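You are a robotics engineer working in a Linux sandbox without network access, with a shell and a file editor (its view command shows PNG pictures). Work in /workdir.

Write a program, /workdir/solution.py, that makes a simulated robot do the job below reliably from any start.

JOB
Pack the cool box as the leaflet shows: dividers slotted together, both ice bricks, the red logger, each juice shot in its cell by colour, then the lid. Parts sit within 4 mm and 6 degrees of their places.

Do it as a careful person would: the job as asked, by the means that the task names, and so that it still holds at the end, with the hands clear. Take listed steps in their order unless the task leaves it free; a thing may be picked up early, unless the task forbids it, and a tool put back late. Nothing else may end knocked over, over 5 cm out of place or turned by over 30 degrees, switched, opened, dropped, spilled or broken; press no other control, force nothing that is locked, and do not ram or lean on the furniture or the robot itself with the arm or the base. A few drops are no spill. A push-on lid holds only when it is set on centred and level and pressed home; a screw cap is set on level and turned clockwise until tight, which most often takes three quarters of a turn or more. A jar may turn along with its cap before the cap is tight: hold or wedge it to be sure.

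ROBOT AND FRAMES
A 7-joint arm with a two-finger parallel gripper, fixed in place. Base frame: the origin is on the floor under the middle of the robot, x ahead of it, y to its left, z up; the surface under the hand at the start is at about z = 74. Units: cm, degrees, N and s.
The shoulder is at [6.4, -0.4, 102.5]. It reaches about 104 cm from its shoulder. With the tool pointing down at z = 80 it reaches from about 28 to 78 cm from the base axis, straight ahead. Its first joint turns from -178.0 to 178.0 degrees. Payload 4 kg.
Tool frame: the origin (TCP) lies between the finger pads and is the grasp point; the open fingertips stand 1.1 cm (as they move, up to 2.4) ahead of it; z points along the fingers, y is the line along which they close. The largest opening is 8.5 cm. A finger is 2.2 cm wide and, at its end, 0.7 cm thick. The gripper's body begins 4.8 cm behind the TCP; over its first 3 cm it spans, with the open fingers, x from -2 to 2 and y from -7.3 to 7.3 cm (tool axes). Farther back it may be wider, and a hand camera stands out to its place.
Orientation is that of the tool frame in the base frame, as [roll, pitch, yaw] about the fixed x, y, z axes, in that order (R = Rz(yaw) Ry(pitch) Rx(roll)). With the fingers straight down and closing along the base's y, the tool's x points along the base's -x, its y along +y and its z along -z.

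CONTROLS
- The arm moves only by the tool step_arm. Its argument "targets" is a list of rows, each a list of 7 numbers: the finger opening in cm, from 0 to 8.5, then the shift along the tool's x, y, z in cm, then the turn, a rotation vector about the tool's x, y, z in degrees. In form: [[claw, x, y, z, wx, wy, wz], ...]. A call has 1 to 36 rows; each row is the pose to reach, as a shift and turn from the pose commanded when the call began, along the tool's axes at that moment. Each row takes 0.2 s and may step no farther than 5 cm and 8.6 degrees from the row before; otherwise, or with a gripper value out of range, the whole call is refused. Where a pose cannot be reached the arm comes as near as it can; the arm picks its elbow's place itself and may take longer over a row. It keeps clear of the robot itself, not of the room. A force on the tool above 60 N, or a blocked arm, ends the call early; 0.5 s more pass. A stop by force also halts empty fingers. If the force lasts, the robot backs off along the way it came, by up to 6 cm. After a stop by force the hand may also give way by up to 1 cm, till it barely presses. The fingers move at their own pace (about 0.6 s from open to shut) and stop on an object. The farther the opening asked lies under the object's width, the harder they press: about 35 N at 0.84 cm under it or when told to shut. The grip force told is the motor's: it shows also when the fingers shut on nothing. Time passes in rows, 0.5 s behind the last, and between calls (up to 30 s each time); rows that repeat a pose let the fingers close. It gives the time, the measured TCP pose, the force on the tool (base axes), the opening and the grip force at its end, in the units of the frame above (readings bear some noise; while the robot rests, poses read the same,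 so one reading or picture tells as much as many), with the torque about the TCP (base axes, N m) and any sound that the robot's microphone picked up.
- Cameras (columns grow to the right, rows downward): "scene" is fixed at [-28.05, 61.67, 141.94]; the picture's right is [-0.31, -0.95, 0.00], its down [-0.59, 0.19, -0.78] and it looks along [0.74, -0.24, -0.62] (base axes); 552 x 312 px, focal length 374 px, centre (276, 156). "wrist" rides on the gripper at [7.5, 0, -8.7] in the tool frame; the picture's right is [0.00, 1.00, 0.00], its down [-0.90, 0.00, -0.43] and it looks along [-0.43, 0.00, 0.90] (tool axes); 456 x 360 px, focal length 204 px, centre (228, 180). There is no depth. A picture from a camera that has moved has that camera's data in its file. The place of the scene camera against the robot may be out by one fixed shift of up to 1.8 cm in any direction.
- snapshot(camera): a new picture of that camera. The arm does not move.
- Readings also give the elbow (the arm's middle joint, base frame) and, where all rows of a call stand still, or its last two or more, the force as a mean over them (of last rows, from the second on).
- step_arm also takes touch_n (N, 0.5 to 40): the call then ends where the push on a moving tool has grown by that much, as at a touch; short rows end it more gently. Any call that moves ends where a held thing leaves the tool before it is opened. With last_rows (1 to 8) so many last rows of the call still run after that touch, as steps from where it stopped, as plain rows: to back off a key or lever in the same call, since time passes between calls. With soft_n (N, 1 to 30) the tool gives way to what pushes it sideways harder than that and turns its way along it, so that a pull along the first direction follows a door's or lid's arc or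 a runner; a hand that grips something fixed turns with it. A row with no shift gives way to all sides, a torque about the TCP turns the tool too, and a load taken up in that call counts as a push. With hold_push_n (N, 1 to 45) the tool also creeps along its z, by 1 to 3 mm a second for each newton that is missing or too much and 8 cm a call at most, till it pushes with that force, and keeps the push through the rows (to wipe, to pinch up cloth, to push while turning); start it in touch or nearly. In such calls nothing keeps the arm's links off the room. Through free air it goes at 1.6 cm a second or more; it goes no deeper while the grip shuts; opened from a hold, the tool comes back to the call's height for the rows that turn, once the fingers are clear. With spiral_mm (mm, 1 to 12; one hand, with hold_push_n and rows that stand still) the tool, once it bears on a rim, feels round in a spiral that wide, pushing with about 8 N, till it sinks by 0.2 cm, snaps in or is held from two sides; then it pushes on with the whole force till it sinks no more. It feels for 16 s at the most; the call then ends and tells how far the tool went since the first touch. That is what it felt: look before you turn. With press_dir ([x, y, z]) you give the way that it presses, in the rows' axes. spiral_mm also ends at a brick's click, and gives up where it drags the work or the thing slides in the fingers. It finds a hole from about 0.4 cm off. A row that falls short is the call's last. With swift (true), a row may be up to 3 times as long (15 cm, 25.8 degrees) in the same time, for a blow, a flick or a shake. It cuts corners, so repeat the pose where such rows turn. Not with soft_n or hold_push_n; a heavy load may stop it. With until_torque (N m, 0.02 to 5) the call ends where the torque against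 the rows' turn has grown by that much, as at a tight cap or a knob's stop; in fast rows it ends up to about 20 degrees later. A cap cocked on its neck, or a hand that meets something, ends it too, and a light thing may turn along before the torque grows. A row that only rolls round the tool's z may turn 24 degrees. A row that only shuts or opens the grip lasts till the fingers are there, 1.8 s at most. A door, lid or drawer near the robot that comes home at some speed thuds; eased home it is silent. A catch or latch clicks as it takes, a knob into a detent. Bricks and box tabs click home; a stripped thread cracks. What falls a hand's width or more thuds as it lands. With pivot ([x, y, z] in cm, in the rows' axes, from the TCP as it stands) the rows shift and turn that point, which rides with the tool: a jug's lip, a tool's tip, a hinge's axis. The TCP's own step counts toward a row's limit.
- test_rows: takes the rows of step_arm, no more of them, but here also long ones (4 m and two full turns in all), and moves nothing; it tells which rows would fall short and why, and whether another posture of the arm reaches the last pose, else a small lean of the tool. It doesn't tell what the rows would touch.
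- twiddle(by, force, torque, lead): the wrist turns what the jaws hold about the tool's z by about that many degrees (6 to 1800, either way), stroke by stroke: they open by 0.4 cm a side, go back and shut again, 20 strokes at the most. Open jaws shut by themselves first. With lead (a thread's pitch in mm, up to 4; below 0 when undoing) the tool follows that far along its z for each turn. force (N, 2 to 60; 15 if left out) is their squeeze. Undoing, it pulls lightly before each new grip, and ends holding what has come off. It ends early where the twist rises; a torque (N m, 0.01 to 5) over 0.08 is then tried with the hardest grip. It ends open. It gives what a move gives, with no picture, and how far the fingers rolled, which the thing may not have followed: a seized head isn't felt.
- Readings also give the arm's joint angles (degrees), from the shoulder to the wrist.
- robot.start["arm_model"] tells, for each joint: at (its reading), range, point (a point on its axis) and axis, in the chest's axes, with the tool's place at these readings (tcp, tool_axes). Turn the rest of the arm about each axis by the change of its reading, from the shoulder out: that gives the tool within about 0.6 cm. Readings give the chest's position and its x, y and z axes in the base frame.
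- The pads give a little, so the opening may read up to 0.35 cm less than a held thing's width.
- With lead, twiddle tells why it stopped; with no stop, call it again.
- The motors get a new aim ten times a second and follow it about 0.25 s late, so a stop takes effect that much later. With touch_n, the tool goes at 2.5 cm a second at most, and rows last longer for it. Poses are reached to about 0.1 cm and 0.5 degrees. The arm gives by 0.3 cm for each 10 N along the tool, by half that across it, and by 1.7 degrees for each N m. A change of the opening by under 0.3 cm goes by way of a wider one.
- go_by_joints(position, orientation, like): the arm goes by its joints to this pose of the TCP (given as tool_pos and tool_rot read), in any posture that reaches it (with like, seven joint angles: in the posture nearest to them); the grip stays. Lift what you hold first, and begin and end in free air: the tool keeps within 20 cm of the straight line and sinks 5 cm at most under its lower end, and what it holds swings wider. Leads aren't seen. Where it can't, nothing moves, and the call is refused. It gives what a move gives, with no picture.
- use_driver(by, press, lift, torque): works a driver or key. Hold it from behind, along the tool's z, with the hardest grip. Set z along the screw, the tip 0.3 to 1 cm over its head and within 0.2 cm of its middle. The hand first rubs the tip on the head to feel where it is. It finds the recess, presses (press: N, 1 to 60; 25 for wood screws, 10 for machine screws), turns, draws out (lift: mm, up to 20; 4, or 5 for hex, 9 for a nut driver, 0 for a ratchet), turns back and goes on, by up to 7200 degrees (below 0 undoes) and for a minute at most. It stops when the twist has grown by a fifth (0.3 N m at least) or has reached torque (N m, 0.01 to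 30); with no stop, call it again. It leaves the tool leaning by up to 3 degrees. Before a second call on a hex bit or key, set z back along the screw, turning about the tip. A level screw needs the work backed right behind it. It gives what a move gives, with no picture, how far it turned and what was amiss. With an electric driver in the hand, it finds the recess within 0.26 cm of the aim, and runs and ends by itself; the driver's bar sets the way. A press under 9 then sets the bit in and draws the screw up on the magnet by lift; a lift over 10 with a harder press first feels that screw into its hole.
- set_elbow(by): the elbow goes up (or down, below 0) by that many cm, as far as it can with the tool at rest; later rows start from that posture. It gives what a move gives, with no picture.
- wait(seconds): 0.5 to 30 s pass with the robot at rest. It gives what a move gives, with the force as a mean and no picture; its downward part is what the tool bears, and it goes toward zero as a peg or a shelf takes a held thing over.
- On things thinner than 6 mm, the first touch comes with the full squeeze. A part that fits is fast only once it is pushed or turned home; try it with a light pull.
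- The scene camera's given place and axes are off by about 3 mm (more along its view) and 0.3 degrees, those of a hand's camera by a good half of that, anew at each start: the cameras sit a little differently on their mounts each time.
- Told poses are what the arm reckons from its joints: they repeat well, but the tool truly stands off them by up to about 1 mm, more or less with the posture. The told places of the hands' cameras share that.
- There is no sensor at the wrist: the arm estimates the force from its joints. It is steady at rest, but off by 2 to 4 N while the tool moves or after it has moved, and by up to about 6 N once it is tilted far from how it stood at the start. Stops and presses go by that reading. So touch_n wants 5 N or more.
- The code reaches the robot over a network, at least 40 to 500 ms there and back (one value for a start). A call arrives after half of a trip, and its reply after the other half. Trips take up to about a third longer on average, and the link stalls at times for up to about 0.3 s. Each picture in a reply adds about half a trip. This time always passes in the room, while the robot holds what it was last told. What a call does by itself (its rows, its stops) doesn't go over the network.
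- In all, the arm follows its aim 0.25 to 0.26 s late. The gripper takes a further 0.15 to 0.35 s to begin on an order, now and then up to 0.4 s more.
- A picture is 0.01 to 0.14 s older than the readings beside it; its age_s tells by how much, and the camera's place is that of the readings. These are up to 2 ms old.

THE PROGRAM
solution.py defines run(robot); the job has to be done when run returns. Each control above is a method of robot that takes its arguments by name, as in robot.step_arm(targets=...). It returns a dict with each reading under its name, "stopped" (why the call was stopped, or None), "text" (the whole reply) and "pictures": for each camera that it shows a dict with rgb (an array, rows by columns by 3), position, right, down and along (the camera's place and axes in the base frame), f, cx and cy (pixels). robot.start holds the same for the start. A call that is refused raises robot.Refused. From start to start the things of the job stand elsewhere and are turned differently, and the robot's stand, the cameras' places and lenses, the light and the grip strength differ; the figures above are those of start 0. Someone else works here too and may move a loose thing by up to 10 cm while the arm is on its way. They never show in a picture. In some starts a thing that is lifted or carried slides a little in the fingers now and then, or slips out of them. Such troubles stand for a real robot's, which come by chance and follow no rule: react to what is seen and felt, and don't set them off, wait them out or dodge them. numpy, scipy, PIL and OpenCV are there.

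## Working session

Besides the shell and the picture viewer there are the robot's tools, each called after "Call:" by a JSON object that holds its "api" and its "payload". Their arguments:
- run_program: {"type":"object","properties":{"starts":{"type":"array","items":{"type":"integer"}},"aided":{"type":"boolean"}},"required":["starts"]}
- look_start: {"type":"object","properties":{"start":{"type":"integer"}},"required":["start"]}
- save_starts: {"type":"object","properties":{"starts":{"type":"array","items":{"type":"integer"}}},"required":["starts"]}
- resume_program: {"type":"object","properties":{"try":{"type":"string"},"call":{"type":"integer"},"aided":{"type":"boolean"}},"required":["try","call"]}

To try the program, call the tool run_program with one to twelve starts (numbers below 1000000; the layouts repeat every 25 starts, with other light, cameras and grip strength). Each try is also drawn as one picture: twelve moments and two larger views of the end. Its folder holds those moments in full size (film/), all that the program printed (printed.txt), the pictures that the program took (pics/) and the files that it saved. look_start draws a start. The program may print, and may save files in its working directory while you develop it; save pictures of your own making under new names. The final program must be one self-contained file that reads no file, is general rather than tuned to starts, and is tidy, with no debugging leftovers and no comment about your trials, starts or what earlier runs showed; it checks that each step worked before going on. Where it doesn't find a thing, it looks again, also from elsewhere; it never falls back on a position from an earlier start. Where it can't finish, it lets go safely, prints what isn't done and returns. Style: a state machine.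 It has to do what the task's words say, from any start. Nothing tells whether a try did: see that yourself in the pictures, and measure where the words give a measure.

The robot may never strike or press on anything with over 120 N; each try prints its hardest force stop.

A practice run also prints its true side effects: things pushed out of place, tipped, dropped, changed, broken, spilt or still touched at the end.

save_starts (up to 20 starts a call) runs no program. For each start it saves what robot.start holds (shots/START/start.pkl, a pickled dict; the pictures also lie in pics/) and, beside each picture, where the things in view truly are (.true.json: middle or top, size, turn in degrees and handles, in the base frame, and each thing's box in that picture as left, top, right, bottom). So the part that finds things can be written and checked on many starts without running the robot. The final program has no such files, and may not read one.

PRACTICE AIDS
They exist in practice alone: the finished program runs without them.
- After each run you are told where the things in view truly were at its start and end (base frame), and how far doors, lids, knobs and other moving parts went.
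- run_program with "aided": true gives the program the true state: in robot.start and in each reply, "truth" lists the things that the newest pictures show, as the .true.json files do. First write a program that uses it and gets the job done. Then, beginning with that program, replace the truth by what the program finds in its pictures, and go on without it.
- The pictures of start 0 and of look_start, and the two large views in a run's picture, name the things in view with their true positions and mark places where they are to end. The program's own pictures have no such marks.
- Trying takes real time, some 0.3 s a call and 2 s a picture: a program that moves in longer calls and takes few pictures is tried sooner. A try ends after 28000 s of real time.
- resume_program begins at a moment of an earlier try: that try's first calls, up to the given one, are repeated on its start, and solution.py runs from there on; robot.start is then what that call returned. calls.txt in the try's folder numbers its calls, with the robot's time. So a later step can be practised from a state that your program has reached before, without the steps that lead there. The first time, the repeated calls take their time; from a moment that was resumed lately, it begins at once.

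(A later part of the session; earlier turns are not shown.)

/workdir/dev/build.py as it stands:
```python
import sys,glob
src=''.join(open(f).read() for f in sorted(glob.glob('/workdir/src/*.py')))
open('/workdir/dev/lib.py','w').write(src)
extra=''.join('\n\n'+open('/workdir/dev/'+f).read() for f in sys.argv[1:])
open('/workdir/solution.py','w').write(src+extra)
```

Call:
{"api": "run_program", "payload": {"starts": [1,7,8,9,11,12,13,15,16,17,18,19], "aided": true}}

```text
start 1: the program ran to its end; ended at 755 s after 389 calls; force stops 0; side effects: none; picture: runs/023_start1/film.png
truly, at the start (base frame, cm): white cool box middle [38.8, 47.9, 79.7], turned -128.0 degrees; white foam lid middle [31.3, 80.3, 76.1], turned 36.0 degrees; long card divider middle [17.8, 67.1, 77.9], turned -39.0 degrees; short card divider middle [11.2, 68.0, 77.9], turned -39.0 degrees; short card divider middle [20.0, 60.7, 77.9], turned -39.0 degrees; short card divider middle [8.9, 65.2, 77.9], turned -39.0 degrees; red temperature logger middle [16.4, 58.6, 78.9], turned 75.0 degrees; blue ice brick middle [63.6, 35.1, 78.8], turned -45.0 degrees; blue ice brick middle [67.9, 39.3, 78.8], turned -45.0 degrees; orange juice shot middle [56.4, 31.8, 78.6], turned -45.0 degrees; green juice shot middle [45.8, 30.4, 78.6], turned 32.0 degrees; green juice shot middle [60.4, 27.9, 78.6], turned 29.0 degrees; orange juice shot middle [59.3, 18.8, 78.6], turned 66.0 degrees; purple juice shot middle [46.8, 20.8, 78.2], turned 83.0 degrees; orange juice shot middle [55.3, 22.8, 78.6], turned 140.0 degrees; orange juice shot middle [52.5, 35.8, 78.6], turned 177.0 degrees
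truly, at the end (base frame, cm): white cool box middle [38.7, 47.9, 79.7], turned -127.0 degrees; white foam lid middle [38.6, 47.9, 86.8], turned 53.0 degrees; black divider rack middle [15.6, 64.3, 75.1], turned -39.0 degrees; grey cold tray middle [60.2, 31.7, 74.8], turned -45.0 degrees
The cool box is packed and shut.
notes final n14 pos(0.28, 0, 12) ang(0.06, 1, 1) 15:catch0.5 15:catch0.3 | t 755.2 calls 389 fmax 26

start 7: the program ran to its end; ended at 778 s after 378 calls; force stops 0; side effects: none; picture: runs/023_start7/film.png
truly, at the start (base frame, cm): white cool box middle [50.4, 42.0, 79.7], turned 51.0 degrees; white foam lid middle [34.1, 65.0, 76.1], turned 147.0 degrees; long card divider middle [21.1, 56.3, 77.9], turned -40.0 degrees; short card divider middle [14.4, 57.2, 77.9], turned -40.0 degrees; short card divider middle [23.2, 49.9, 77.9], turned -40.0 degrees; short card divider middle [12.1, 54.5, 77.9], turned -40.0 degrees; red temperature logger middle [34.4, 34.4, 78.1], turned -174.0 degrees; blue ice brick middle [66.1, 24.2, 78.8], turned -46.0 degrees; blue ice brick middle [70.4, 28.3, 78.8], turned -46.0 degrees; orange juice shot middle [58.9, 21.0, 78.6], turned -46.0 degrees; green juice shot middle [49.8, 20.0, 78.6], turned -9.0 degrees; green juice shot middle [64.4, 14.0, 78.6], turned -52.0 degrees; orange juice shot middle [77.8, 3.3, 78.2], turned -37.0 degrees; purple juice shot middle [53.7, 16.0, 78.6], turned 102.0 degrees; orange juice shot middle [57.6, 12.0, 78.6], turned 139.0 degrees; orange juice shot middle [55.0, 25.0, 78.6], turned 176.0 degrees
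truly, at the end (base frame, cm): white cool box middle [50.2, 42.5, 79.7], turned 52.0 degrees; white foam lid middle [50.1, 42.5, 86.8], turned 52.0 degrees; grey cold tray middle [62.7, 20.8, 74.8], turned -46.0 degrees
The cool box is packed and shut.
notes final n14 pos(0.2, 0, 13) ang(0.08, 1, 1) | t 777.5 calls 378 fmax 23

start 8: the program ran to its end; ended at 712 s after 375 calls; force stops 0; side effects: none; picture: runs/023_start8/film.png
truly, at the start (base frame, cm): white cool box middle [57.3, 42.9, 79.7], turned 28.0 degrees; white foam lid middle [40.4, 61.6, 76.1], turned 54.0 degrees; long card divider middle [22.9, 51.0, 77.9], turned -48.0 degrees; short card divider middle [16.4, 52.9, 77.9], turned -48.0 degrees; short card divider middle [24.0, 44.4, 77.9], turned -48.0 degrees; short card divider middle [13.7, 50.5, 77.9], turned -48.0 degrees; red temperature logger middle [32.9, 35.2, 78.1], turned 93.0 degrees; blue ice brick middle [70.7, 20.9, 78.8], turned -45.0 degrees; blue ice brick middle [75.0, 25.2, 78.8], turned -45.0 degrees; orange juice shot middle [63.5, 17.7, 78.6], turned -45.0 degrees; green juice shot middle [54.4, 16.5, 78.6], turned -8.0 degrees; green juice shot middle [66.6, 8.9, 78.6], turned 2.0 degrees; orange juice shot middle [77.9, -5.1, 78.2], turned -6.0 degrees; purple juice shot middle [58.4, 12.6, 78.6], turned 103.0 degrees; orange juice shot middle [57.7, 2.8, 78.2], turned -52.0 degrees; orange juice shot middle [60.2, 23.1, 78.6], turned -108.0 degrees
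truly, at the end (base frame, cm): white cool box middle [57.6, 42.6, 79.7], turned 28.0 degrees; white foam lid middle [57.6, 42.7, 86.8], turned 28.0 degrees; grey cold tray middle [67.3, 17.5, 74.8], turned -45.0 degrees
The cool box is packed and shut.
notes final n14 pos(0.2, 0, 12) ang(0.05, 1, 1) | t 712.1 calls 375 fmax 23

start 9: the program ran to its end; ended at 923 s after 395 calls; force stops 0; side effects: none; picture: runs/023_start9/film.png
truly, at the start (base frame, cm): white cool box middle [54.9, 46.6, 79.7], turned 49.0 degrees; white foam lid middle [39.4, 69.1, 76.1], turned -51.0 degrees; long card divider middle [23.3, 58.0, 77.9], turned -44.0 degrees; short card divider middle [16.7, 59.3, 77.9], turned -44.0 degrees; short card divider middle [24.9, 51.4, 77.9], turned -44.0 degrees; short card divider middle [14.2, 56.7, 77.9], turned -44.0 degrees; red temperature logger middle [34.2, 41.8, 78.1], turned 95.0 degrees; blue ice brick middle [70.7, 28.0, 78.8], turned -45.0 degrees; blue ice brick middle [75.0, 32.2, 78.8], turned -45.0 degrees; orange juice shot middle [66.1, 25.7, 78.6], turned 63.0 degrees; green juice shot middle [50.8, 17.5, 78.2], turned 8.0 degrees; green juice shot middle [68.2, 18.2, 78.6], turned -37.0 degrees; orange juice shot middle [65.3, 10.4, 78.6], turned 114.0 degrees; purple juice shot middle [58.4, 19.7, 78.6], turned 103.0 degrees; orange juice shot middle [60.0, 6.5, 78.2], turned 16.0 degrees; orange juice shot middle [59.5, 28.7, 78.6], turned 177.0 degrees
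truly, at the end (base frame, cm): white cool box middle [54.8, 47.4, 79.7], turned 50.0 degrees; white foam lid middle [54.7, 47.4, 86.8], turned -130.0 degrees; grey cold tray middle [67.3, 24.6, 74.8], turned -45.0 degrees; cool box leaflet middle [74.2, 69.2, 87.3], turned -53.0 degrees
The cool box is packed and shut.
notes 0:CARRY>LOCATE@27 (now 0.4 off, tilt 6) 1:slid0.3/3 final n14 pos(0.14, 0, 3) ang(0.04, 1, 1) 15:catch0.6 15:slid0.3/0 | t 923.1 calls 395 fmax 22

start 11: the program ran to its end; ended at 831 s after 377 calls; force stops 0; side effects: none; picture: runs/023_start11/film.png
truly, at the start (base frame, cm): white cool box middle [55.5, 39.3, 79.7], turned 45.0 degrees; white foam lid middle [38.2, 65.9, 76.1], turned 58.0 degrees; long card divider middle [28.0, 50.4, 77.9], turned -39.0 degrees; short card divider middle [21.3, 51.2, 77.9], turned -39.0 degrees; short card divider middle [30.2, 44.0, 77.9], turned -39.0 degrees; short card divider middle [19.1, 48.4, 77.9], turned -39.0 degrees; red temperature logger middle [32.1, 29.6, 78.1], turned 116.0 degrees; blue ice brick middle [70.7, 20.9, 78.8], turned -45.0 degrees; blue ice brick middle [75.0, 25.2, 78.8], turned -45.0 degrees; orange juice shot middle [63.5, 17.7, 78.6], turned -45.0 degrees; green juice shot middle [40.3, 23.3, 78.2], turned -61.0 degrees; green juice shot middle [67.5, 13.7, 78.6], turned 29.0 degrees; orange juice shot middle [60.4, -0.1, 78.2], turned 6.0 degrees; purple juice shot middle [58.4, 12.6, 78.6], turned 103.0 degrees; orange juice shot middle [63.4, 7.0, 78.6], turned -156.0 degrees; orange juice shot middle [59.4, 22.5, 78.6], turned 17.0 degrees
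truly, at the end (base frame, cm): white cool box middle [55.5, 39.5, 79.7], turned 45.0 degrees; white foam lid middle [55.4, 39.5, 86.8], turned 45.0 degrees; grey cold tray middle [67.3, 17.5, 74.8], turned -45.0 degrees; black divider rack middle [25.8, 47.6, 75.1], turned -39.0 degrees
The cool box is packed and shut.
notes final n14 pos(0.27, 0, 13) ang(0.07, 1, 3) | t 831.1 calls 377 fmax 22

start 12: the program ran to its end; ended at 795 s after 382 calls; force stops 0; side effects: none; picture: runs/023_start12/film.png
truly, at the start (base frame, cm): white cool box middle [48.4, 37.5, 79.7], turned 45.0 degrees; white foam lid middle [36.6, 59.5, 76.1], turned 149.0 degrees; long card divider middle [17.5, 50.7, 77.9], turned -34.0 degrees; short card divider middle [10.8, 50.9, 77.9], turned -34.0 degrees; short card divider middle [20.3, 44.6, 77.9], turned -34.0 degrees; short card divider middle [8.8, 47.9, 77.9], turned -34.0 degrees; red temperature logger middle [30.3, 33.5, 78.1], turned -14.0 degrees; blue ice brick middle [63.6, 20.9, 78.8], turned -45.0 degrees; blue ice brick middle [67.9, 25.2, 78.8], turned -45.0 degrees; orange juice shot middle [56.4, 17.7, 78.6], turned -45.0 degrees; green juice shot middle [48.6, 19.1, 78.6], turned -115.0 degrees; green juice shot middle [60.4, 13.7, 78.6], turned 29.0 degrees; orange juice shot middle [61.5, -4.6, 78.2], turned -120.0 degrees; purple juice shot middle [45.3, 7.4, 78.2], turned -154.0 degrees; orange juice shot middle [52.1, 1.5, 78.2], turned 29.0 degrees; orange juice shot middle [53.5, 24.4, 78.6], turned 131.0 degrees
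truly, at the end (base frame, cm): white cool box middle [48.6, 37.6, 79.7], turned 45.0 degrees; white foam lid middle [48.6, 37.6, 86.8], turned 45.0 degrees; grey cold tray middle [60.2, 17.5, 74.8], turned -45.0 degrees
The cool box is packed and shut.
notes 13:moved2 final n14 pos(0.27, 0, 14) ang(0.01, 1, 2) | t 795.0 calls 382 fmax 23

start 13: the program ran to its end; ended at 802 s after 403 calls; force stops 0; side effects: none; picture: runs/023_start13/film.png
truly, at the start (base frame, cm): white cool box middle [53.4, 51.4, 79.7], turned 54.0 degrees; white foam lid middle [37.3, 72.9, 76.1], turned -3.0 degrees; long card divider middle [20.1, 62.1, 77.9], turned -42.0 degrees; short card divider middle [13.4, 63.3, 77.9], turned -42.0 degrees; short card divider middle [21.9, 55.6, 77.9], turned -42.0 degrees; short card divider middle [11.0, 60.6, 77.9], turned -42.0 degrees; red temperature logger middle [35.6, 42.5, 78.1], turned 39.0 degrees; blue ice brick middle [66.8, 30.5, 78.8], turned -45.0 degrees; blue ice brick middle [71.0, 34.8, 78.8], turned -45.0 degrees; orange juice shot middle [59.6, 27.2, 78.6], turned -45.0 degrees; green juice shot middle [50.6, 26.0, 78.6], turned -8.0 degrees; green juice shot middle [63.6, 23.3, 78.6], turned 29.0 degrees; orange juice shot middle [77.3, 8.0, 78.2], turned 135.0 degrees; purple juice shot middle [54.6, 22.1, 78.6], turned 103.0 degrees; orange juice shot middle [61.7, 16.0, 78.6], turned -59.0 degrees; orange juice shot middle [55.6, 31.1, 78.6], turned 177.0 degrees
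truly, at the end (base frame, cm): white cool box middle [53.3, 52.0, 79.7], turned 54.0 degrees; white foam lid middle [53.3, 52.0, 86.8], turned 54.0 degrees; grey cold tray middle [63.4, 27.1, 74.8], turned -45.0 degrees
The cool box is packed and shut.
notes 1:slid0.3/2 1:catch3.4 1:catch3.0 final n14 pos(0.15, 0, 9) ang(0.04, 2, 2) 15:slid0.1/-3 | t 802.3 calls 403 fmax 23

start 15: the program ran to its end; ended at 788 s after 385 calls; force stops 0; side effects: none; picture: runs/023_start15/film.png
truly, at the start (base frame, cm): white cool box middle [50.0, 35.3, 79.7], turned 44.0 degrees; white foam lid middle [40.6, 59.6, 76.1], turned -143.0 degrees; long card divider middle [21.9, 48.2, 77.9], turned -45.0 degrees; short card divider middle [15.3, 49.6, 77.9], turned -45.0 degrees; short card divider middle [23.4, 41.6, 77.9], turned -45.0 degrees; short card divider middle [12.8, 47.1, 77.9], turned -45.0 degrees; red temperature logger middle [17.1, 36.0, 78.1], turned -115.0 degrees; blue ice brick middle [67.2, 17.4, 78.8], turned -45.0 degrees; blue ice brick middle [71.4, 21.6, 78.8], turned -45.0 degrees; orange juice shot middle [60.0, 14.1, 78.6], turned -45.0 degrees; green juice shot middle [46.7, 6.4, 78.2], turned 106.0 degrees; green juice shot middle [63.9, 10.2, 78.6], turned 29.0 degrees; orange juice shot middle [65.1, -4.3, 78.2], turned 35.0 degrees; purple juice shot middle [54.9, 9.1, 78.6], turned 103.0 degrees; orange juice shot middle [58.8, 5.1, 78.6], turned 140.0 degrees; orange juice shot middle [56.0, 18.1, 78.6], turned 177.0 degrees
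truly, at the end (base frame, cm): white cool box middle [50.2, 35.5, 79.7], turned 44.0 degrees; white foam lid middle [50.2, 35.4, 86.8], turned -136.0 degrees; grey cold tray middle [63.8, 14.0, 74.8], turned -45.0 degrees
The cool box is packed and shut.
notes final n14 pos(0.21, 0, 11) ang(0.08, 1, 2) 15:catch0.3 | t 787.7 calls 385 fmax 24

start 16: the program ran to its end; ended at 757 s after 374 calls; force stops 0; side effects: none; picture: runs/023_start16/film.png
truly, at the start (base frame, cm): white cool box middle [44.4, 55.3, 79.7], turned 48.0 degrees; white foam lid middle [27.6, 83.0, 76.1], turned 30.0 degrees; long card divider middle [13.9, 68.2, 77.9], turned -42.0 degrees; short card divider middle [7.3, 69.3, 77.9], turned -42.0 degrees; short card divider middle [15.8, 61.7, 77.9], turned -42.0 degrees; short card divider middle [4.9, 66.7, 77.9], turned -42.0 degrees; red temperature logger middle [28.1, 46.9, 78.1], turned -167.0 degrees; blue ice brick middle [60.1, 38.6, 78.8], turned -45.0 degrees; blue ice brick middle [64.3, 42.9, 78.8], turned -45.0 degrees; orange juice shot middle [52.9, 35.4, 78.6], turned -45.0 degrees; green juice shot middle [43.8, 34.2, 78.6], turned -8.0 degrees; green juice shot middle [60.5, 31.5, 78.6], turned -105.0 degrees; orange juice shot middle [63.6, 15.7, 78.2], turned 74.0 degrees; purple juice shot middle [47.8, 30.3, 78.6], turned 103.0 degrees; orange juice shot middle [51.8, 26.3, 78.6], turned 140.0 degrees; orange juice shot middle [49.7, 41.6, 78.6], turned -141.0 degrees
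truly, at the end (base frame, cm): white cool box middle [44.6, 55.4, 79.7], turned 48.0 degrees; white foam lid middle [44.6, 55.3, 86.8], turned 48.0 degrees; grey cold tray middle [56.7, 35.2, 74.8], turned -45.0 degrees
The cool box is packed and shut.
notes final n14 pos(0.25, 0, 12) ang(0.1, 1, 1) | t 756.9 calls 374 fmax 21

start 17: the program ran to its end; ended at 869 s after 392 calls; force stops 0; side effects: none; picture: runs/023_start17/film.png
truly, at the start (base frame, cm): white cool box middle [58.9, 46.8, 79.7], turned 60.0 degrees; white foam lid middle [40.5, 68.1, 76.1], turned -122.0 degrees; long card divider middle [28.8, 52.4, 77.9], turned -41.0 degrees; short card divider middle [22.1, 53.5, 77.9], turned -41.0 degrees; short card divider middle [30.7, 46.0, 77.9], turned -41.0 degrees; short card divider middle [19.8, 50.7, 77.9], turned -41.0 degrees; red temperature logger middle [44.4, 36.7, 78.1], turned 95.0 degrees; blue ice brick middle [74.2, 24.5, 78.8], turned -45.0 degrees; blue ice brick middle [78.5, 28.7, 78.8], turned -45.0 degrees; orange juice shot middle [67.0, 21.2, 78.6], turned -45.0 degrees; green juice shot middle [42.3, 30.3, 78.2], turned -27.0 degrees; green juice shot middle [71.0, 17.3, 78.6], turned 29.0 degrees; orange juice shot middle [62.9, 3.8, 78.2], turned 33.0 degrees; purple juice shot middle [59.7, 17.3, 78.6], turned -120.0 degrees; orange juice shot middle [58.6, 9.7, 78.2], turned 87.0 degrees; orange juice shot middle [63.1, 25.2, 78.6], turned 177.0 degrees
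truly, at the end (base frame, cm): white cool box middle [58.7, 47.1, 79.7], turned 60.0 degrees; white foam lid middle [58.7, 47.2, 86.8], turned -120.0 degrees; grey cold tray middle [70.9, 21.1, 74.8], turned -45.0 degrees
The cool box is packed and shut.
notes 4:slid0.5/-0 6:slid0.7/1 X276:heard'] 11:CARRY>LOCATE@276 (now 0.8 off, tilt 0) final n14 pos(0.26, 0, 10) ang(0.11, 1, 2) | t 869.0 calls 392 fmax 21

start 18: the program ran to its end; ended at 718 s after 374 calls; force stops 0; side effects: none; picture: runs/023_start18/film.png
truly, at the start (base frame, cm): white cool box middle [39.4, 40.8, 79.7], turned 133.0 degrees; white foam lid middle [30.3, 69.7, 76.1], turned -43.0 degrees; long card divider middle [17.8, 60.0, 77.9], turned -46.0 degrees; short card divider middle [11.2, 61.6, 77.9], turned -46.0 degrees; short card divider middle [19.2, 53.5, 77.9], turned -46.0 degrees; short card divider middle [8.7, 59.1, 77.9], turned -46.0 degrees; red temperature logger middle [13.5, 46.8, 78.1], turned 150.0 degrees; blue ice brick middle [63.6, 28.0, 78.8], turned -45.0 degrees; blue ice brick middle [67.9, 32.2, 78.8], turned -45.0 degrees; orange juice shot middle [56.4, 24.7, 78.6], turned -45.0 degrees; green juice shot middle [47.4, 23.6, 78.6], turned -8.0 degrees; green juice shot middle [60.4, 20.8, 78.6], turned 29.0 degrees; orange juice shot middle [55.3, 5.2, 78.2], turned 99.0 degrees; purple juice shot middle [51.3, 19.7, 78.6], turned 103.0 degrees; orange juice shot middle [47.7, 12.6, 78.2], turned -63.0 degrees; orange juice shot middle [52.5, 28.7, 78.6], turned 177.0 degrees
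truly, at the end (base frame, cm): white cool box middle [39.5, 40.9, 79.7], turned 133.0 degrees; white foam lid middle [39.4, 40.8, 86.8], turned -47.0 degrees; grey cold tray middle [60.2, 24.6, 74.8], turned -45.0 degrees
The cool box is packed and shut.
notes 0:slid0.6/1 final n14 pos(0.23, 0, 7) ang(0.04, 1, 3) | t 717.8 calls 374 fmax 22

start 19: the program ran to its end; ended at 774 s after 387 calls; force stops 0; side effects: none; picture: runs/023_start19/film.png
truly, at the start (base frame, cm): white cool box middle [54.7, 37.7, 79.7], turned 47.0 degrees; white foam lid middle [38.2, 61.4, 76.1], turned 40.0 degrees; long card divider middle [23.7, 51.7, 77.9], turned -43.0 degrees; short card divider middle [17.1, 53.0, 77.9], turned -43.0 degrees; short card divider middle [25.4, 45.2, 77.9], turned -43.0 degrees; short card divider middle [14.6, 50.4, 77.9], turned -43.0 degrees; red temperature logger middle [33.8, 37.2, 78.1], turned -38.0 degrees; blue ice brick middle [70.7, 20.9, 78.8], turned -45.0 degrees; blue ice brick middle [75.0, 25.2, 78.8], turned -45.0 degrees; orange juice shot middle [63.5, 17.7, 78.6], turned -45.0 degrees; green juice shot middle [54.4, 16.5, 78.6], turned -8.0 degrees; green juice shot middle [69.4, 11.7, 78.6], turned -135.0 degrees; orange juice shot middle [69.5, -3.8, 78.2], turned -133.0 degrees; purple juice shot middle [59.8, 11.2, 78.6], turned -94.0 degrees; orange juice shot middle [60.5, 0.0, 78.2], turned -14.0 degrees; orange juice shot middle [59.5, 21.6, 78.6], turned 177.0 degrees
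truly, at the end (base frame, cm): white cool box middle [54.6, 38.0, 79.7], turned 47.0 degrees; white foam lid middle [54.5, 38.0, 86.8], turned 47.0 degrees; grey cold tray middle [67.3, 17.5, 74.8], turned -45.0 degrees
The cool box is packed and shut.
notes 3:CHOOSE>SURVEY@82 13:moved2 final n14 pos(0.2, 0, 8) ang(0.12, 1, 6) | t 773.7 calls 387 fmax 20
```

```bash
cd /workdir && ls && wc -l src/*.py solution.py && cat dev/smoke.sh && cat src/a_geom.py src/b_arm.py
```

```text
dev
pics
runs
shots
solution.py
src
start0
view
    85 src/a_geom.py
   161 src/b_arm.py
   200 src/c_parts.py
   142 src/d_view.py
   121 src/e_fit.py
   103 src/f_plan.py
   426 src/g_job.py
  1345 solution.py
  2583 total
#!/bin/bash
# build with the given extra files and smoke-test
cd /workdir; python3 dev/build.py "$@" && python3 -c "import solution; print(len(solution.packing_list()),'steps')" && (python3 -m pyflakes solution.py 2>/dev/null; true)
"""Packs the cool box as the leaflet shows. Units are cm, degrees and N; poses are 4 x 4 matrices."""
import enum
import functools
import itertools
import math
from dataclasses import dataclass

import cv2
import numpy as np
from scipy.spatial.transform import Rotation

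# ------------------------------------------------------------------ geometry

UP = np.array([0.0, 0.0, 1.0])


def shift(x=0.0, y=0.0, z=0.0):
    pose = np.eye(4)
    pose[:3, 3] = x, y, z
    return pose


def turn(x=0.0, y=0.0, z=0.0):
    """The pose that turns by a rotation vector."""
    pose = np.eye(4)
    pose[:3, :3] = cv2.Rodrigues(np.radians([x, y, z], dtype=float))[0]
    return pose


def upright(x, y, z, yaw=0.0):
    return shift(x, y, z) @ turn(z=yaw)


def inverse(pose):
    return np.linalg.inv(pose)


def apply(pose, points):
    return np.asarray(points, float) @ pose[:3, :3].T + pose[:3, 3]


def turn_about(point, vector):
    return shift(*point) @ turn(*vector) @ shift(*-np.asarray(point))


def rotation_vector(pose):
    return Rotation.from_matrix(pose[:3, :3]).as_rotvec(degrees=True)


def wrap(angle, period=360.0):
    return (angle + period / 2) % period - period / 2


def heading(vector):
    return math.degrees(math.atan2(vector[1], vector[0]))


def yaw_of(pose):
    return heading(pose[:2, 0])


def tilt_of(pose):
    return math.degrees(math.acos(min(1.0, abs(pose[2, 2]))))


def gap(a, b):
    """The distance and the angle between two poses."""
    return np.linalg.norm(a[:3, 3] - b[:3, 3]), np.linalg.norm(rotation_vector(inverse(a) @ b))


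def blend(a, b, part):
    step = inverse(a) @ b
    return a @ shift(*step[:3, 3] * part) @ turn(*rotation_vector(step) * part)


def unit(vectors):
    return vectors / (np.linalg.norm(vectors, axis=-1, keepdims=True) + 1e-12)


DOWN = turn(x=180.0)


def tool_down(position, yaw, tilt=0.0):
    """A tool pose with the fingers down, the camera toward yaw, and the fingers tilted toward the camera's side."""
    return upright(*position, yaw) @ DOWN @ turn(y=tilt)


# ------------------------------------------------------------------ the arm

UPPER_ARM, FOREARM, WRIST_LENGTH = 42.08, 31.43, 30.95
REACH = 72.6
OPEN = 8.5


def tip_ahead(opening):
    """How far the fingertips stand ahead of the TCP."""
    return math.sqrt(5.715 ** 2 - (opening / 2 - 0.49) ** 2) - 3.25


def pads(opening):
    """The point between the pads about which a held thing turns, in the tool frame."""
    return np.array([0.0, 0.0, tip_ahead(opening) - 0.7])


def swing_and_yaw(pose):
    """Splits a tool's orientation into a level rotation vector after a turn about the vertical."""
    axis = np.cross(-UP, pose[:3, 2])
    swing = unit(axis) * math.degrees(math.atan2(np.linalg.norm(axis), -pose[2, 2]))
    return swing, yaw_of(turn(*-swing) @ pose)


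class Arm:
    """Moves the tool along paths of absolute poses and keeps the latest readings."""

    def __init__(self, robot):
        self.robot = robot
        model = robot.start["arm_model"]
        chest = np.array(robot.start["chest position"])
        self.shoulder = chest + [*model["point"][0][:2], model["point"][1][2]]
        self.read(robot.start)
        self.aim = self.pose.copy()
        self.opening = min(OPEN, self.width)

    def read(self, reply):
        self.pose = shift(*reply["tool_pos"])
        self.pose[:3, :3] = Rotation.from_euler("xyz", reply["tool_rot"], degrees=True).as_matrix()
        self.width = reply["grip_width"]
        self.force = np.array(reply["force"])
        self.joints = np.array(reply["joint angles"])
        self.stopped = reply["stopped"]

    def wrist(self, pose):
        """The wrist's centre, seen from the shoulder."""
        return pose[:3, 3] - WRIST_LENGTH * pose[:3, 2] - self.shoulder

    def stretch(self, pose):
        return np.linalg.norm(self.wrist(pose))

    def roll(self, pose):
        """About where the last joint stands in this pose."""
        return wrap(swing_and_yaw(pose)[1] - heading(self.wrist(pose)))

    def posture(self, pose):
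        """The joint angles that give this pose with the elbow up."""
        wrist = self.wrist(pose)
        elbow = math.acos(np.clip((wrist @ wrist - UPPER_ARM ** 2 - FOREARM ** 2) / (2 * UPPER_ARM * FOREARM), -1, 1))
        shoulder = (math.atan2(np.linalg.norm(wrist[:2]), wrist[2])
                    - math.atan2(FOREARM * math.sin(elbow), UPPER_ARM + FOREARM * math.cos(elbow)))
        forearm = turn(z=heading(wrist)) @ turn(y=math.degrees(shoulder + elbow))
        hand = (inverse(forearm) @ pose @ turn(z=180.0))[:3, :3]
        return np.array([heading(wrist), math.degrees(shoulder), 0.0, math.degrees(elbow), -heading(hand[:, 2]),
                         math.degrees(math.acos(np.clip(hand[2, 2], -1, 1))), -heading([-hand[2, 0], hand[2, 1]])])

    def lean(self, pose, pivot=None, reach=REACH):
        """The pose, leant about the pivot as little as brings it within reach."""
        pivot = pose[:3, 3] if pivot is None else pivot
        for _ in range(8):
            wrist = self.wrist(pose)
            excess = np.linalg.norm(wrist) - reach
            if excess < 0.005:
                break
            axis = np.cross(unit(wrist), wrist + self.shoulder - pivot)
            axis[2] = 0.0
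            pose = turn_about(pivot, unit(axis) * min(10.0, math.degrees(excess / np.linalg.norm(axis)))) @ pose
        return pose

    def line(self, start, end, step=4.0, angle=7.5):
        """Poses from start to end that ease in and out and keep the last joint from its stop."""
        (swing0, yaw0), (swing1, yaw1) = swing_and_yaw(start), swing_and_yaw(end)
        sweep = wrap(heading(self.wrist(end)) - heading(self.wrist(start))) + self.roll(end) - self.roll(start)
        if abs(wrap(yaw1 - yaw0)) < 30.0:
            sweep = wrap(yaw1 - yaw0)
        spin = math.hypot(sweep, np.linalg.norm(swing1 - swing0))
        count = max(1, math.ceil(max(gap(start, end)[0] / step, spin / angle)))
        speeds = np.r_[0.5, np.ones(count - 1), 0.5]
        poses = []
        for part in np.cumsum(speeds) / speeds.sum():
            position = start[:3, 3] + part * (end[:3, 3] - start[:3, 3])
            swing = swing0 + part * (swing1 - swing0)
            poses.append(shift(*position) @ turn(*swing) @ turn(z=yaw0 + part * sweep) @ DOWN)
        return poses

    def follow(self, poses, opening=None, **options):
        """Sends the poses as rows. Returns whether the arm went all the way."""
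        self.opening = float(np.clip(self.opening if opening is None else opening, 0.0, OPEN))
        queue = []
        for a, b in zip([self.aim, *poses], poses):
            distance, angle = gap(a, b)
            count = math.ceil(max(distance / 4.8, angle / 8.3, 1.0))
            queue += [blend(a, b, k / count) for k in range(1, count + 1)]
        while queue:
            path = [self.aim]
            while queue and len(path) <= 36 and gap(self.aim, queue[0])[1] < 150.0:
                path.append(queue.pop(0))
            steps = [inverse(self.aim) @ pose for pose in path[1:]]
            rows = [[self.opening, *step[:3, 3].tolist(), *rotation_vector(step).tolist()] for step in steps]
            self.read(self.robot.step_arm(targets=rows, **options))
            if self.stopped:
                self.aim = self.nearest(path) if "row's line" in self.stopped else self.pose.copy()
                return False
            distance, angle = gap(path[-1], self.pose)
            if max(distance, angle / 3.0) > 1.0 + 0.15 * np.linalg.norm(self.force):
                self.aim = self.pose.copy()
                return False
            # The rows count from the commanded pose, which is never told: long free moves keep its reckoning true.
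            self.aim = blend(path[-1], self.pose, 0.25 if not options and gap(path[0], path[-1])[0] > 5.0 else 0.0)
        return True

    def nearest(self, path):
        """The pose on the path that is nearest to the tool."""
        poses = [blend(a, b, part) for a, b in zip(path, path[1:]) for part in np.linspace(0, 1, 6)]
        return min(poses, key=lambda pose: np.dot(gap(pose, self.pose), [1.0, 0.1]))

    def way(self, start, end, step=4.0):
        return [self.lean(pose) for pose in self.line(start, end, step)]

    def move(self, pose, opening=None, step=4.0, **options):
        return self.follow(self.way(self.aim, pose, step), opening, **options)

    def cramped(self):
        return self.joints[1] < -10.0 or abs(self.joints[2]) > 55.0 or abs(self.joints[4]) > 80.0 or self.joints[5] < 5.0

    def unwind(self, pose):
        """Goes to a pose in free air by the joints, ending with the elbow up."""
        angles = Rotation.from_matrix(pose[:3, :3]).as_euler("xyz", degrees=True)
        try:
            self.read(self.robot.go_by_joints(position=pose[:3, 3].tolist(), orientation=angles.tolist(),
                                              like=self.posture(pose).tolist()))
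        except self.robot.Refused:
            return False
        arrived = not self.stopped and gap(pose, self.pose)[0] < 0.5
        self.aim = pose.copy() if arrived else self.pose.copy()
        return arrived

    def grip(self, opening):
        return self.follow([self.aim], opening)

    def press(self, force):
        """From a touch, pushes straight down with about this force for a moment. Returns the pose under that load."""
        start = self.aim
        for depth in np.arange(0.4, 3.0, 0.4):
            if not self.follow([shift(z=-depth) @ start] * 3) or self.force[2] > force:
                break
        loaded = self.pose
        self.follow([start])
        return loaded
```

```bash
cd /workdir && cat src/c_parts.py src/d_view.py
```

```text
# ------------------------------------------------------------------ the hand's shape

CAMERA_AT = np.array([7.5, 0.0, -8.65])
CAMERA_TILT = 25.5

# Edges of one open finger and of the palm as the camera sees them (tool frame), the dark side on the right.
HAND_EDGES = np.array([
    [0.748, -4.200, 1.055, -0.392, -4.197, 1.053], [-0.861, -4.168, 0.643, -0.861, -4.158, -2.342],
    [1.097, -4.862, 0.883, 1.086, -4.250, 0.877], [0.980, -5.376, -2.134, 0.863, -5.434, 0.010],
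    [2.255, -2.796, -5.006, 2.489, -1.844, -6.140], [1.800, -6.718, -4.582, 1.472, -6.987, -3.756],
    [1.718, -5.751, -4.026, 1.642, -5.261, -3.765], [2.318, -1.082, -5.502, 2.278, -0.514, -5.496],
    [2.285, -1.809, -6.043, 2.222, -1.409, -5.699], [2.428, -3.027, -6.333, 2.246, -3.690, -5.600],
    [2.194, -0.335, -5.518, 2.196, -0.017, -5.599]]).reshape(-1, 2, 3)


def prism(half_width, corners):
    """The corners of a solid that has this (y, z) section."""
    return np.array([(x, y, z) for x in (-half_width, half_width) for y, z in corners])


def hand_solids(opening):
    """The hand as convex solids in the tool frame."""
    y, z = opening / 2, tip_ahead(opening)
    swing = math.acos((y + 0.74) / 5.715) - 0.62
    knuckle = 3.06 + 3.18 * math.cos(swing - 0.13), -8.35 + 3.18 * math.sin(swing - 0.13)
    finger = [prism(1.1, [(y, z), (y + 0.75, z), (y + 0.95, z - 2.0), (y + 0.95, z - 3.75), (y, z - 3.75)]),
              prism(1.35, [(y + 0.1, z - 3.75), (y + 0.9, z - 2.6), (y + 1.5, z - 3.7), (y + 2.9, z - 4.6),
                           (y + 3.1, z - 5.2), (y + 2.6, z - 5.7), (y + 0.2, z - 4.9)]),
              prism(1.95, [(y + 0.2, z - 4.1), (y + 0.8, z - 3.8), (y + 1.4, z - 4.4), (2.2, -7.8), (0.7, -7.4)]),
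              prism(1.35, [(y + 3.1, z - 5.0), (y + 2.0, z - 5.2), (knuckle[0] + 0.55, knuckle[1]),
                           (knuckle[0], knuckle[1] - 0.6), (3.0, -8.9), (3.0, -7.6)])]
    palm = prism(3.1, [(1.3, -6.1), (-1.3, -6.1), (3.9, -7.4), (-3.9, -7.4), (4.2, -14.0), (-4.2, -14.0)])
    return finger + [solid * [1, -1, 1] for solid in finger] + [palm]


@functools.lru_cache(maxsize=None)
def hand_points(opening):
    """Points all over the edges of the hand and its camera."""
    camera = prism(1.6, [(-4.6, 0.6), (4.6, 0.6), (-4.6, -2.6), (4.6, -2.6)]) + CAMERA_AT
    points = np.concatenate([np.linspace(a, b, 2 + int(np.linalg.norm(a - b) / 0.7))
                             for solid in [*hand_solids(opening), camera] for a, b in itertools.combinations(solid, 2)])
    outer = np.lexsort([-np.linalg.norm(points[:, :2], axis=1)])
    return points[outer][np.unique(np.round(points[outer] / 0.7), axis=0, return_index=True)[1]]


# ------------------------------------------------------------------ the things

TABLE = 74.0
FLOOR, CARD_TOP, RIM = 1.6, 7.8, 11.4
INNER = 10.085, 6.985
WALLS = np.array([10.9, 7.8, 0.0])    # how far the middles of the box's walls are from its own
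MIDDLE, PITCH = 1.3, 4.35


@dataclass(frozen=True)
class Colour:
    """A colour by its ranges of hue and saturation, and the mix of r, g and b in which it stands out."""
    name: str
    hue: tuple
    saturation: tuple
    mix: tuple


WHITE = Colour("white", (-360, 360), (-1.0, 0.14), (-0.5, 0.0, 1.5))
CARD = Colour("brown", (15, 45), (0.30, 0.68), (1.5, 0.2, -1.9))
BLUE = Colour("blue", (192, 230), (0.35, 2.0), (-1.0, 0.0, 1.2))
RED = Colour("red", (-15, 14), (0.45, 2.0), (1.4, -1.3, 0.0))
ORANGE = Colour("orange", (20, 46), (0.62, 2.0), (1.1, 0.0, -1.0))
GREEN = Colour("green", (85, 145), (0.32, 2.0), (-1.0, 2.2, -1.0))
PURPLE = Colour("purple", (275, 330), (0.28, 2.0), (1.3, -2.4, 1.3))


@dataclass(frozen=True)
class Slab:
    """A block with rounded edges, or a cylinder. With sign -1 it stands for a hollow."""
    half_length: float
    half_width: float
    radius: float = 0.0
    top: float = 0.0
    depth: float = 0.0
    x: float = 0.0
    y: float = 0.0
    sign: float = 1.0

    def distance(self, x, y):
        """The signed distance of points from the outline."""
        dx, dy = np.abs(x - self.x) - self.half_length + self.radius, np.abs(y - self.y) - self.half_width + self.radius
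        return np.hypot(np.maximum(dx, 0), np.maximum(dy, 0)) + np.minimum(np.maximum(dx, dy), 0) - self.radius

    def corners(self):
        bevel = min(self.radius, self.depth / 2) if self.radius < self.half_length else 0.0
        arc = np.linspace(0, math.pi / 2, 4 + int(3 * self.radius) if self.radius else 1)
        points = [(self.x + sx * (self.half_length - self.radius + r * math.cos(a)),
                   self.y + sy * (self.half_width - self.radius + r * math.sin(a)), z)
                  for b in np.linspace(0, math.pi / 2, 4) for r in [self.radius - bevel * (1 - math.cos(b))]
                  for z in (self.top - bevel * (1 - math.sin(b)), self.top - self.depth + bevel * (1 - math.sin(b)))
                  for sx in (-1, 1) for sy in (-1, 1) for a in arc]
        return np.unique(np.round(points, 4), axis=0)


def cylinder(radius, top=0.0, depth=0.0):
    return Slab(radius, radius, radius, top, depth)


@dataclass(frozen=True)
class Cone:
    """An outline that widens downward from one circle to another."""
    top_radius: float
    radius: float
    depth: float
    sign: float = 1.0

    @property
    def corners(self):
        return np.concatenate([cylinder(self.top_radius).corners, cylinder(self.radius, -self.depth).corners])


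@dataclass(frozen=True, eq=False)
class Kind:
    """A kind of thing. Its frame lies in the middle of its top, with x along its length."""
    name: str
    colour: Colour
    size: tuple
    foot: tuple        # how far over the table it stands, and by how much that varies
    faces: tuple       # its level upper faces, by which it is searched for
    contours: tuple    # the slabs whose outlines show sharply
    solids: tuple      # its bulk
    held: tuple = ()   # further outlines that show when it is in the fingers

    @property
    def height(self):
        return self.size[2]

    @property
    def round(self):
        return self.size[0] == self.size[1]

    def corners(self):
        return np.concatenate([slab.corners for slab in self.solids])


def divider(name, length, tabs):
    tops = tuple(Slab(half, 0.15, x=x) for x, half in tabs)
    beyond = tuple(Slab(1.0, 0.15, x=side * (length / 2 + 1.3), sign=-1) for side in (-1, 1))
    sheet = Slab(length / 2, 0.15, depth=6.2)
    return Kind(name, CARD, (length, 0.3, 6.2), (0.8, 0.03), tops + beyond, tops, (sheet,), (sheet,))


def juice_shot(colour):
    return Kind(f"{colour.name} juice shot", colour, (3.8, 3.8, 8.5), (0.2, 0.1), (cylinder(1.35),), (Cone(1.33, 1.89, 3.4),),
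                (cylinder(1.36, 0.0, 2.0), cylinder(1.9, -2.0, 6.5)))


OPENING = Slab(*INNER, sign=-1)
BRICK_BODY, BRICK_CAP = Slab(8.39, 1.0, 0.58, -1.5, 7.3), cylinder(0.85, 0.0, 1.5)
LOGGER_BODY = Slab(1.67, 0.78, 0.34, depth=8.2)

BOX = Kind("cool box", WHITE, (23.4, 17.2, RIM), (0.0, 0.0), (Slab(11.45, 8.4, 0.3), OPENING), (OPENING,),
           (*(Slab(0.8, 8.6, depth=RIM, x=x) for x in (-10.9, 10.9)), *(Slab(11.7, 0.8, depth=RIM, y=y) for y in (-7.8, 7.8)),
            Slab(0.3, 7.0, top=7.5 - RIM, depth=7.5, x=-7.8)))
LID = Kind("lid", WHITE, (23.4, 17.2, 4.3), (0.0, 0.05), (Slab(11.55, 8.45, 0.3, -2.0),), (Slab(11.67, 8.56, 0.45, -2.0, 0.6),),
           (Slab(11.7, 8.6, 0.3, -2.0, 1.5), Slab(4.5, 1.2, depth=2.0)))
LONG_CARD = divider("long divider", 17.4, ((-6.815, 1.885), (-2.175, 1.6), (2.175, 1.6), (6.815, 1.885)))
SHORT_CARD = divider("short divider", 8.5, ((0.0, 4.25),))
BRICK = Kind("ice brick", BLUE, (16.8, 2.0, 8.8), (0.4, 0.15), (Slab(8.25, 0.95, 0.5, -1.8),), (BRICK_BODY,), (BRICK_BODY, BRICK_CAP))
LOGGER = Kind("logger", RED, (3.4, 1.6, 8.2), (0.3, 0.4), (Slab(1.65, 0.75, 0.25),), (LOGGER_BODY,), (LOGGER_BODY,))
SHOTS = {colour: juice_shot(colour) for colour in (ORANGE, GREEN, PURPLE)}


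@dataclass(eq=False)
class Thing:
    kind: Kind
    pose: np.ndarray
    score: float = 0.0

    @property
    def place(self):
        return self.pose[:3, 3]

    def distance(self, points):
        """The signed distance of points from the thing."""
        x, y, z = np.moveaxis(apply(inverse(self.pose), points), -1, 0)
        distances = []
        for slab in self.kind.solids:
            level, above = slab.distance(x, y), z - slab.top
            distances.append(np.hypot(np.maximum(level, 0), np.maximum(above, 0)) + np.minimum(np.maximum(level, above), 0))
        return np.min(distances, axis=0)

    def overlaps(self, other):
        """Whether the two would stand in each other."""
        def intrudes(a, b):
            length, width, _ = a.kind.size
            x, y, _ = apply(inverse(b.pose) @ a.pose, np.linspace([-1, 0, 0], [1, 0, 0], 15) * (length - width) / 2).T
            footprint = Slab(b.kind.size[0] / 2, b.kind.size[1] / 2, b.kind.size[0] / 2 * b.kind.round)
            return footprint.distance(x, y).min() < max(0.6, width / 2 - 1.3)
        return intrudes(self, other) or intrudes(other, self)


# ------------------------------------------------------------------ pictures

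def blur(image, sigma):
    return cv2.GaussianBlur(image, (0, 0), sigma)


def between(values, limits, softness):
    return np.clip(0.5 + np.minimum(values - limits[0], limits[1] - values) / softness, 0.0, 1.0)


def sample(image, pixels, method=cv2.INTER_LINEAR):
    flat = pixels.reshape(len(pixels), -1, 2).astype(np.float32)
    return cv2.remap(image, flat, None, method).reshape(pixels.shape[:-1] + image.shape[2:])


class Lens:
    """What has been learnt about the wrist camera: how it truly sits, and the colour in which it shows white."""

    def __init__(self):
        self.error = np.eye(4)
        self.white = np.ones(3, np.float32)

    def balance(self, views):
        pixels = np.concatenate([blur(view.rgb, 1.5)[::3, ::3].reshape(-1, 3) for view in views])
        pixels = pixels[pixels.max(axis=1) < 250]
        brightest = pixels[pixels.min(axis=1) >= np.percentile(pixels.min(axis=1), 97)].mean(axis=0)
        self.white = brightest / brightest.mean()


class View:
    """A picture of the wrist camera, with the tool's pose and opening at that time."""

    def __init__(self, lens, picture, tool, opening):
        self.lens, self.tool, self.opening = lens, tool, min(opening, OPEN)
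        self.rgb = picture["rgb"].astype(np.float32)
        self.told = shift(*picture["position"])
        self.told[:3, :3] = Rotation.from_matrix(np.array([picture[axis] for axis in ("right", "down", "along")]).T).as_matrix()
        self.matrix = np.array([[picture["f"], 0, picture["cx"] - 0.5], [0, picture["f"], picture["cy"] - 0.5], [0, 0, 1]])
        self.clear = np.zeros(self.rgb.shape[:2], np.float32)
        self.clear[2:-2, 2:-2] = 1.0
        for solid in hand_solids(self.opening):
            self.hide(apply(tool, solid))

    @property
    def pose(self):
        return self.told @ self.lens.error

    def project(self, points, pose=None):
        seen = apply(inverse(self.pose if pose is None else pose), points) @ self.matrix.T
        return seen[..., :2] / np.maximum(seen[..., 2:], 0.5)

    def hide(self, corners, margin=2):
        """Marks what lies behind a convex solid as unseen."""
        hull = cv2.convexHull(np.round(self.project(corners)).astype(np.int32))
        cv2.fillConvexPoly(self.clear, hull, 0.0)
        cv2.polylines(self.clear, [hull], True, 0.0, 2 * margin)

    def sees(self, points):
        return sample(self.clear, self.project(points)) > 0.99

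    def balanced(self):
        image = self.rgb / self.lens.white
        return image / max(60.0, np.percentile(image[::4, ::4].max(axis=2), 97))

    def channel(self, colour):
        """The picture in which things of this colour are brightest."""
        return self.balanced() @ np.float32(colour.mix)

    def likeness(self, colour):
        """From 0 to 1, how well each pixel has this colour."""
        hue, saturation, value = cv2.split(cv2.cvtColor(blur(self.balanced(), 0.7), cv2.COLOR_RGB2HSV))
        middle = sum(colour.hue) / 2
        bright = between(value, (0.65, 9), 0.3) if colour is WHITE else between(value, (0.12, 9), 0.1)
        return between(middle + wrap(hue - middle), colour.hue, 8) * between(saturation, colour.saturation, 0.1) * bright

    def on_plane(self, image, corner, cell, count):
        """The image laid on a level square grid that starts at the corner."""
        back = inverse(self.pose)
        mapping = self.matrix @ np.c_[back[:3, :2] * cell, apply(back, corner)]
        flat = cv2.warpPerspective(image, mapping, (count, count), flags=cv2.INTER_LINEAR | cv2.WARP_INVERSE_MAP)
        steps = np.arange(count, dtype=np.float32)
        return flat * (mapping[2, 0] * steps + mapping[2, 1] * steps[:, None] + mapping[2, 2] > 1.0)


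# ------------------------------------------------------------------ searching

def evidence(views, colour, corner, cell, count):
    """Two maps of a level plane: where the views agree on outlines of this colour, and on the colour itself."""
    slope_x, slope_y, tint, seen = np.zeros((4, count, count), np.float32)
    for view in views:
        clear = view.on_plane(cv2.erode(view.clear, np.ones((3, 3))), corner, cell, count) > 0.99
        flat = blur(view.on_plane(view.channel(colour), corner, cell, count), 0.7)
        down, across = np.gradient(flat)
        weight = clear / (np.hypot(down, across) + 0.02)
        slope_x += across * weight
        slope_y += down * weight
        tint += view.on_plane(view.likeness(colour), corner, cell, count) * clear
        seen += clear
    share = 1 / np.maximum(seen, 1.0 if len(views) == 1 else 1.5)
    outline = -np.gradient(slope_x * share, axis=1) - np.gradient(slope_y * share, axis=0)
    return outline, tint * share


def search(views, kind, centre, span, cell, yaws=None, top=None, most=1, avoid=()):
    """The best matches of a kind's upper faces within a square, best first."""
    top = TABLE + kind.foot[0] + kind.height if top is None else top
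    size = math.hypot(*kind.size[:2]) / 2
    margin = int(max(abs(face.x) + math.hypot(face.half_length, face.half_width) for face in kind.faces) / cell) + 3
    half = int(span / cell) + margin
    corner = np.array([centre[0] - half * cell, centre[1] - half * cell, top + kind.faces[0].top])
    outline, tint = evidence(views, kind.colour, corner, cell, 2 * half + 1)
    rows, columns = np.nonzero(blur(tint, 1.0) > 0.2)
    if not len(rows):
        return []
    first = np.maximum([rows.min() - margin, columns.min() - margin], 0)
    window = slice(first[0], rows.max() + margin + 1), slice(first[1], columns.max() + margin + 1)
    if yaws is None:
        yaws = (0.0, 180.0)
    step = min(6.0, math.degrees(1.5 * cell / size))
    x, y = np.meshgrid(*[np.arange(-margin, margin + 1) * cell] * 2)
    best, best_yaw = np.zeros((2, *outline[window].shape), np.float32)
    for yaw in [0.0] if kind.round else np.arange(*yaws, step):
        c, s = math.cos(math.radians(yaw)), math.sin(math.radians(yaw))
        shape = sum(face.sign * np.clip(0.5 - face.distance(c * x + s * y, c * y - s * x) / cell, 0, 1) for face in kind.faces)
        area = np.maximum(shape, 0)
        edges = cv2.filter2D(outline[window], -1, shape / np.hypot(*np.gradient(area)).sum(), borderType=cv2.BORDER_CONSTANT)
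        filled = cv2.filter2D(tint[window], -1, area / area.sum(), borderType=cv2.BORDER_CONSTANT)
        score = edges * np.minimum(1.0, filled / 0.7)
        best_yaw[score > best] = yaw
        best = np.maximum(best, score)
    rows, columns = np.nonzero((best > 0.05) & (best == cv2.dilate(best, np.ones((5, 5)))))
    found = []
    for k in np.argsort(-best[rows, columns])[:400]:
        place = corner[:2] + cell * (first[::-1] + [columns[k], rows[k]])
        thing = Thing(kind, upright(*place, top, best_yaw[rows[k], columns[k]]), float(best[rows[k], columns[k]]))
        if np.abs(place - centre[:2]).max() <= span and not any(thing.overlaps(other) for other in [*found, *avoid]):
            found.append(thing)
        if len(found) == most:
            break
    return found
```

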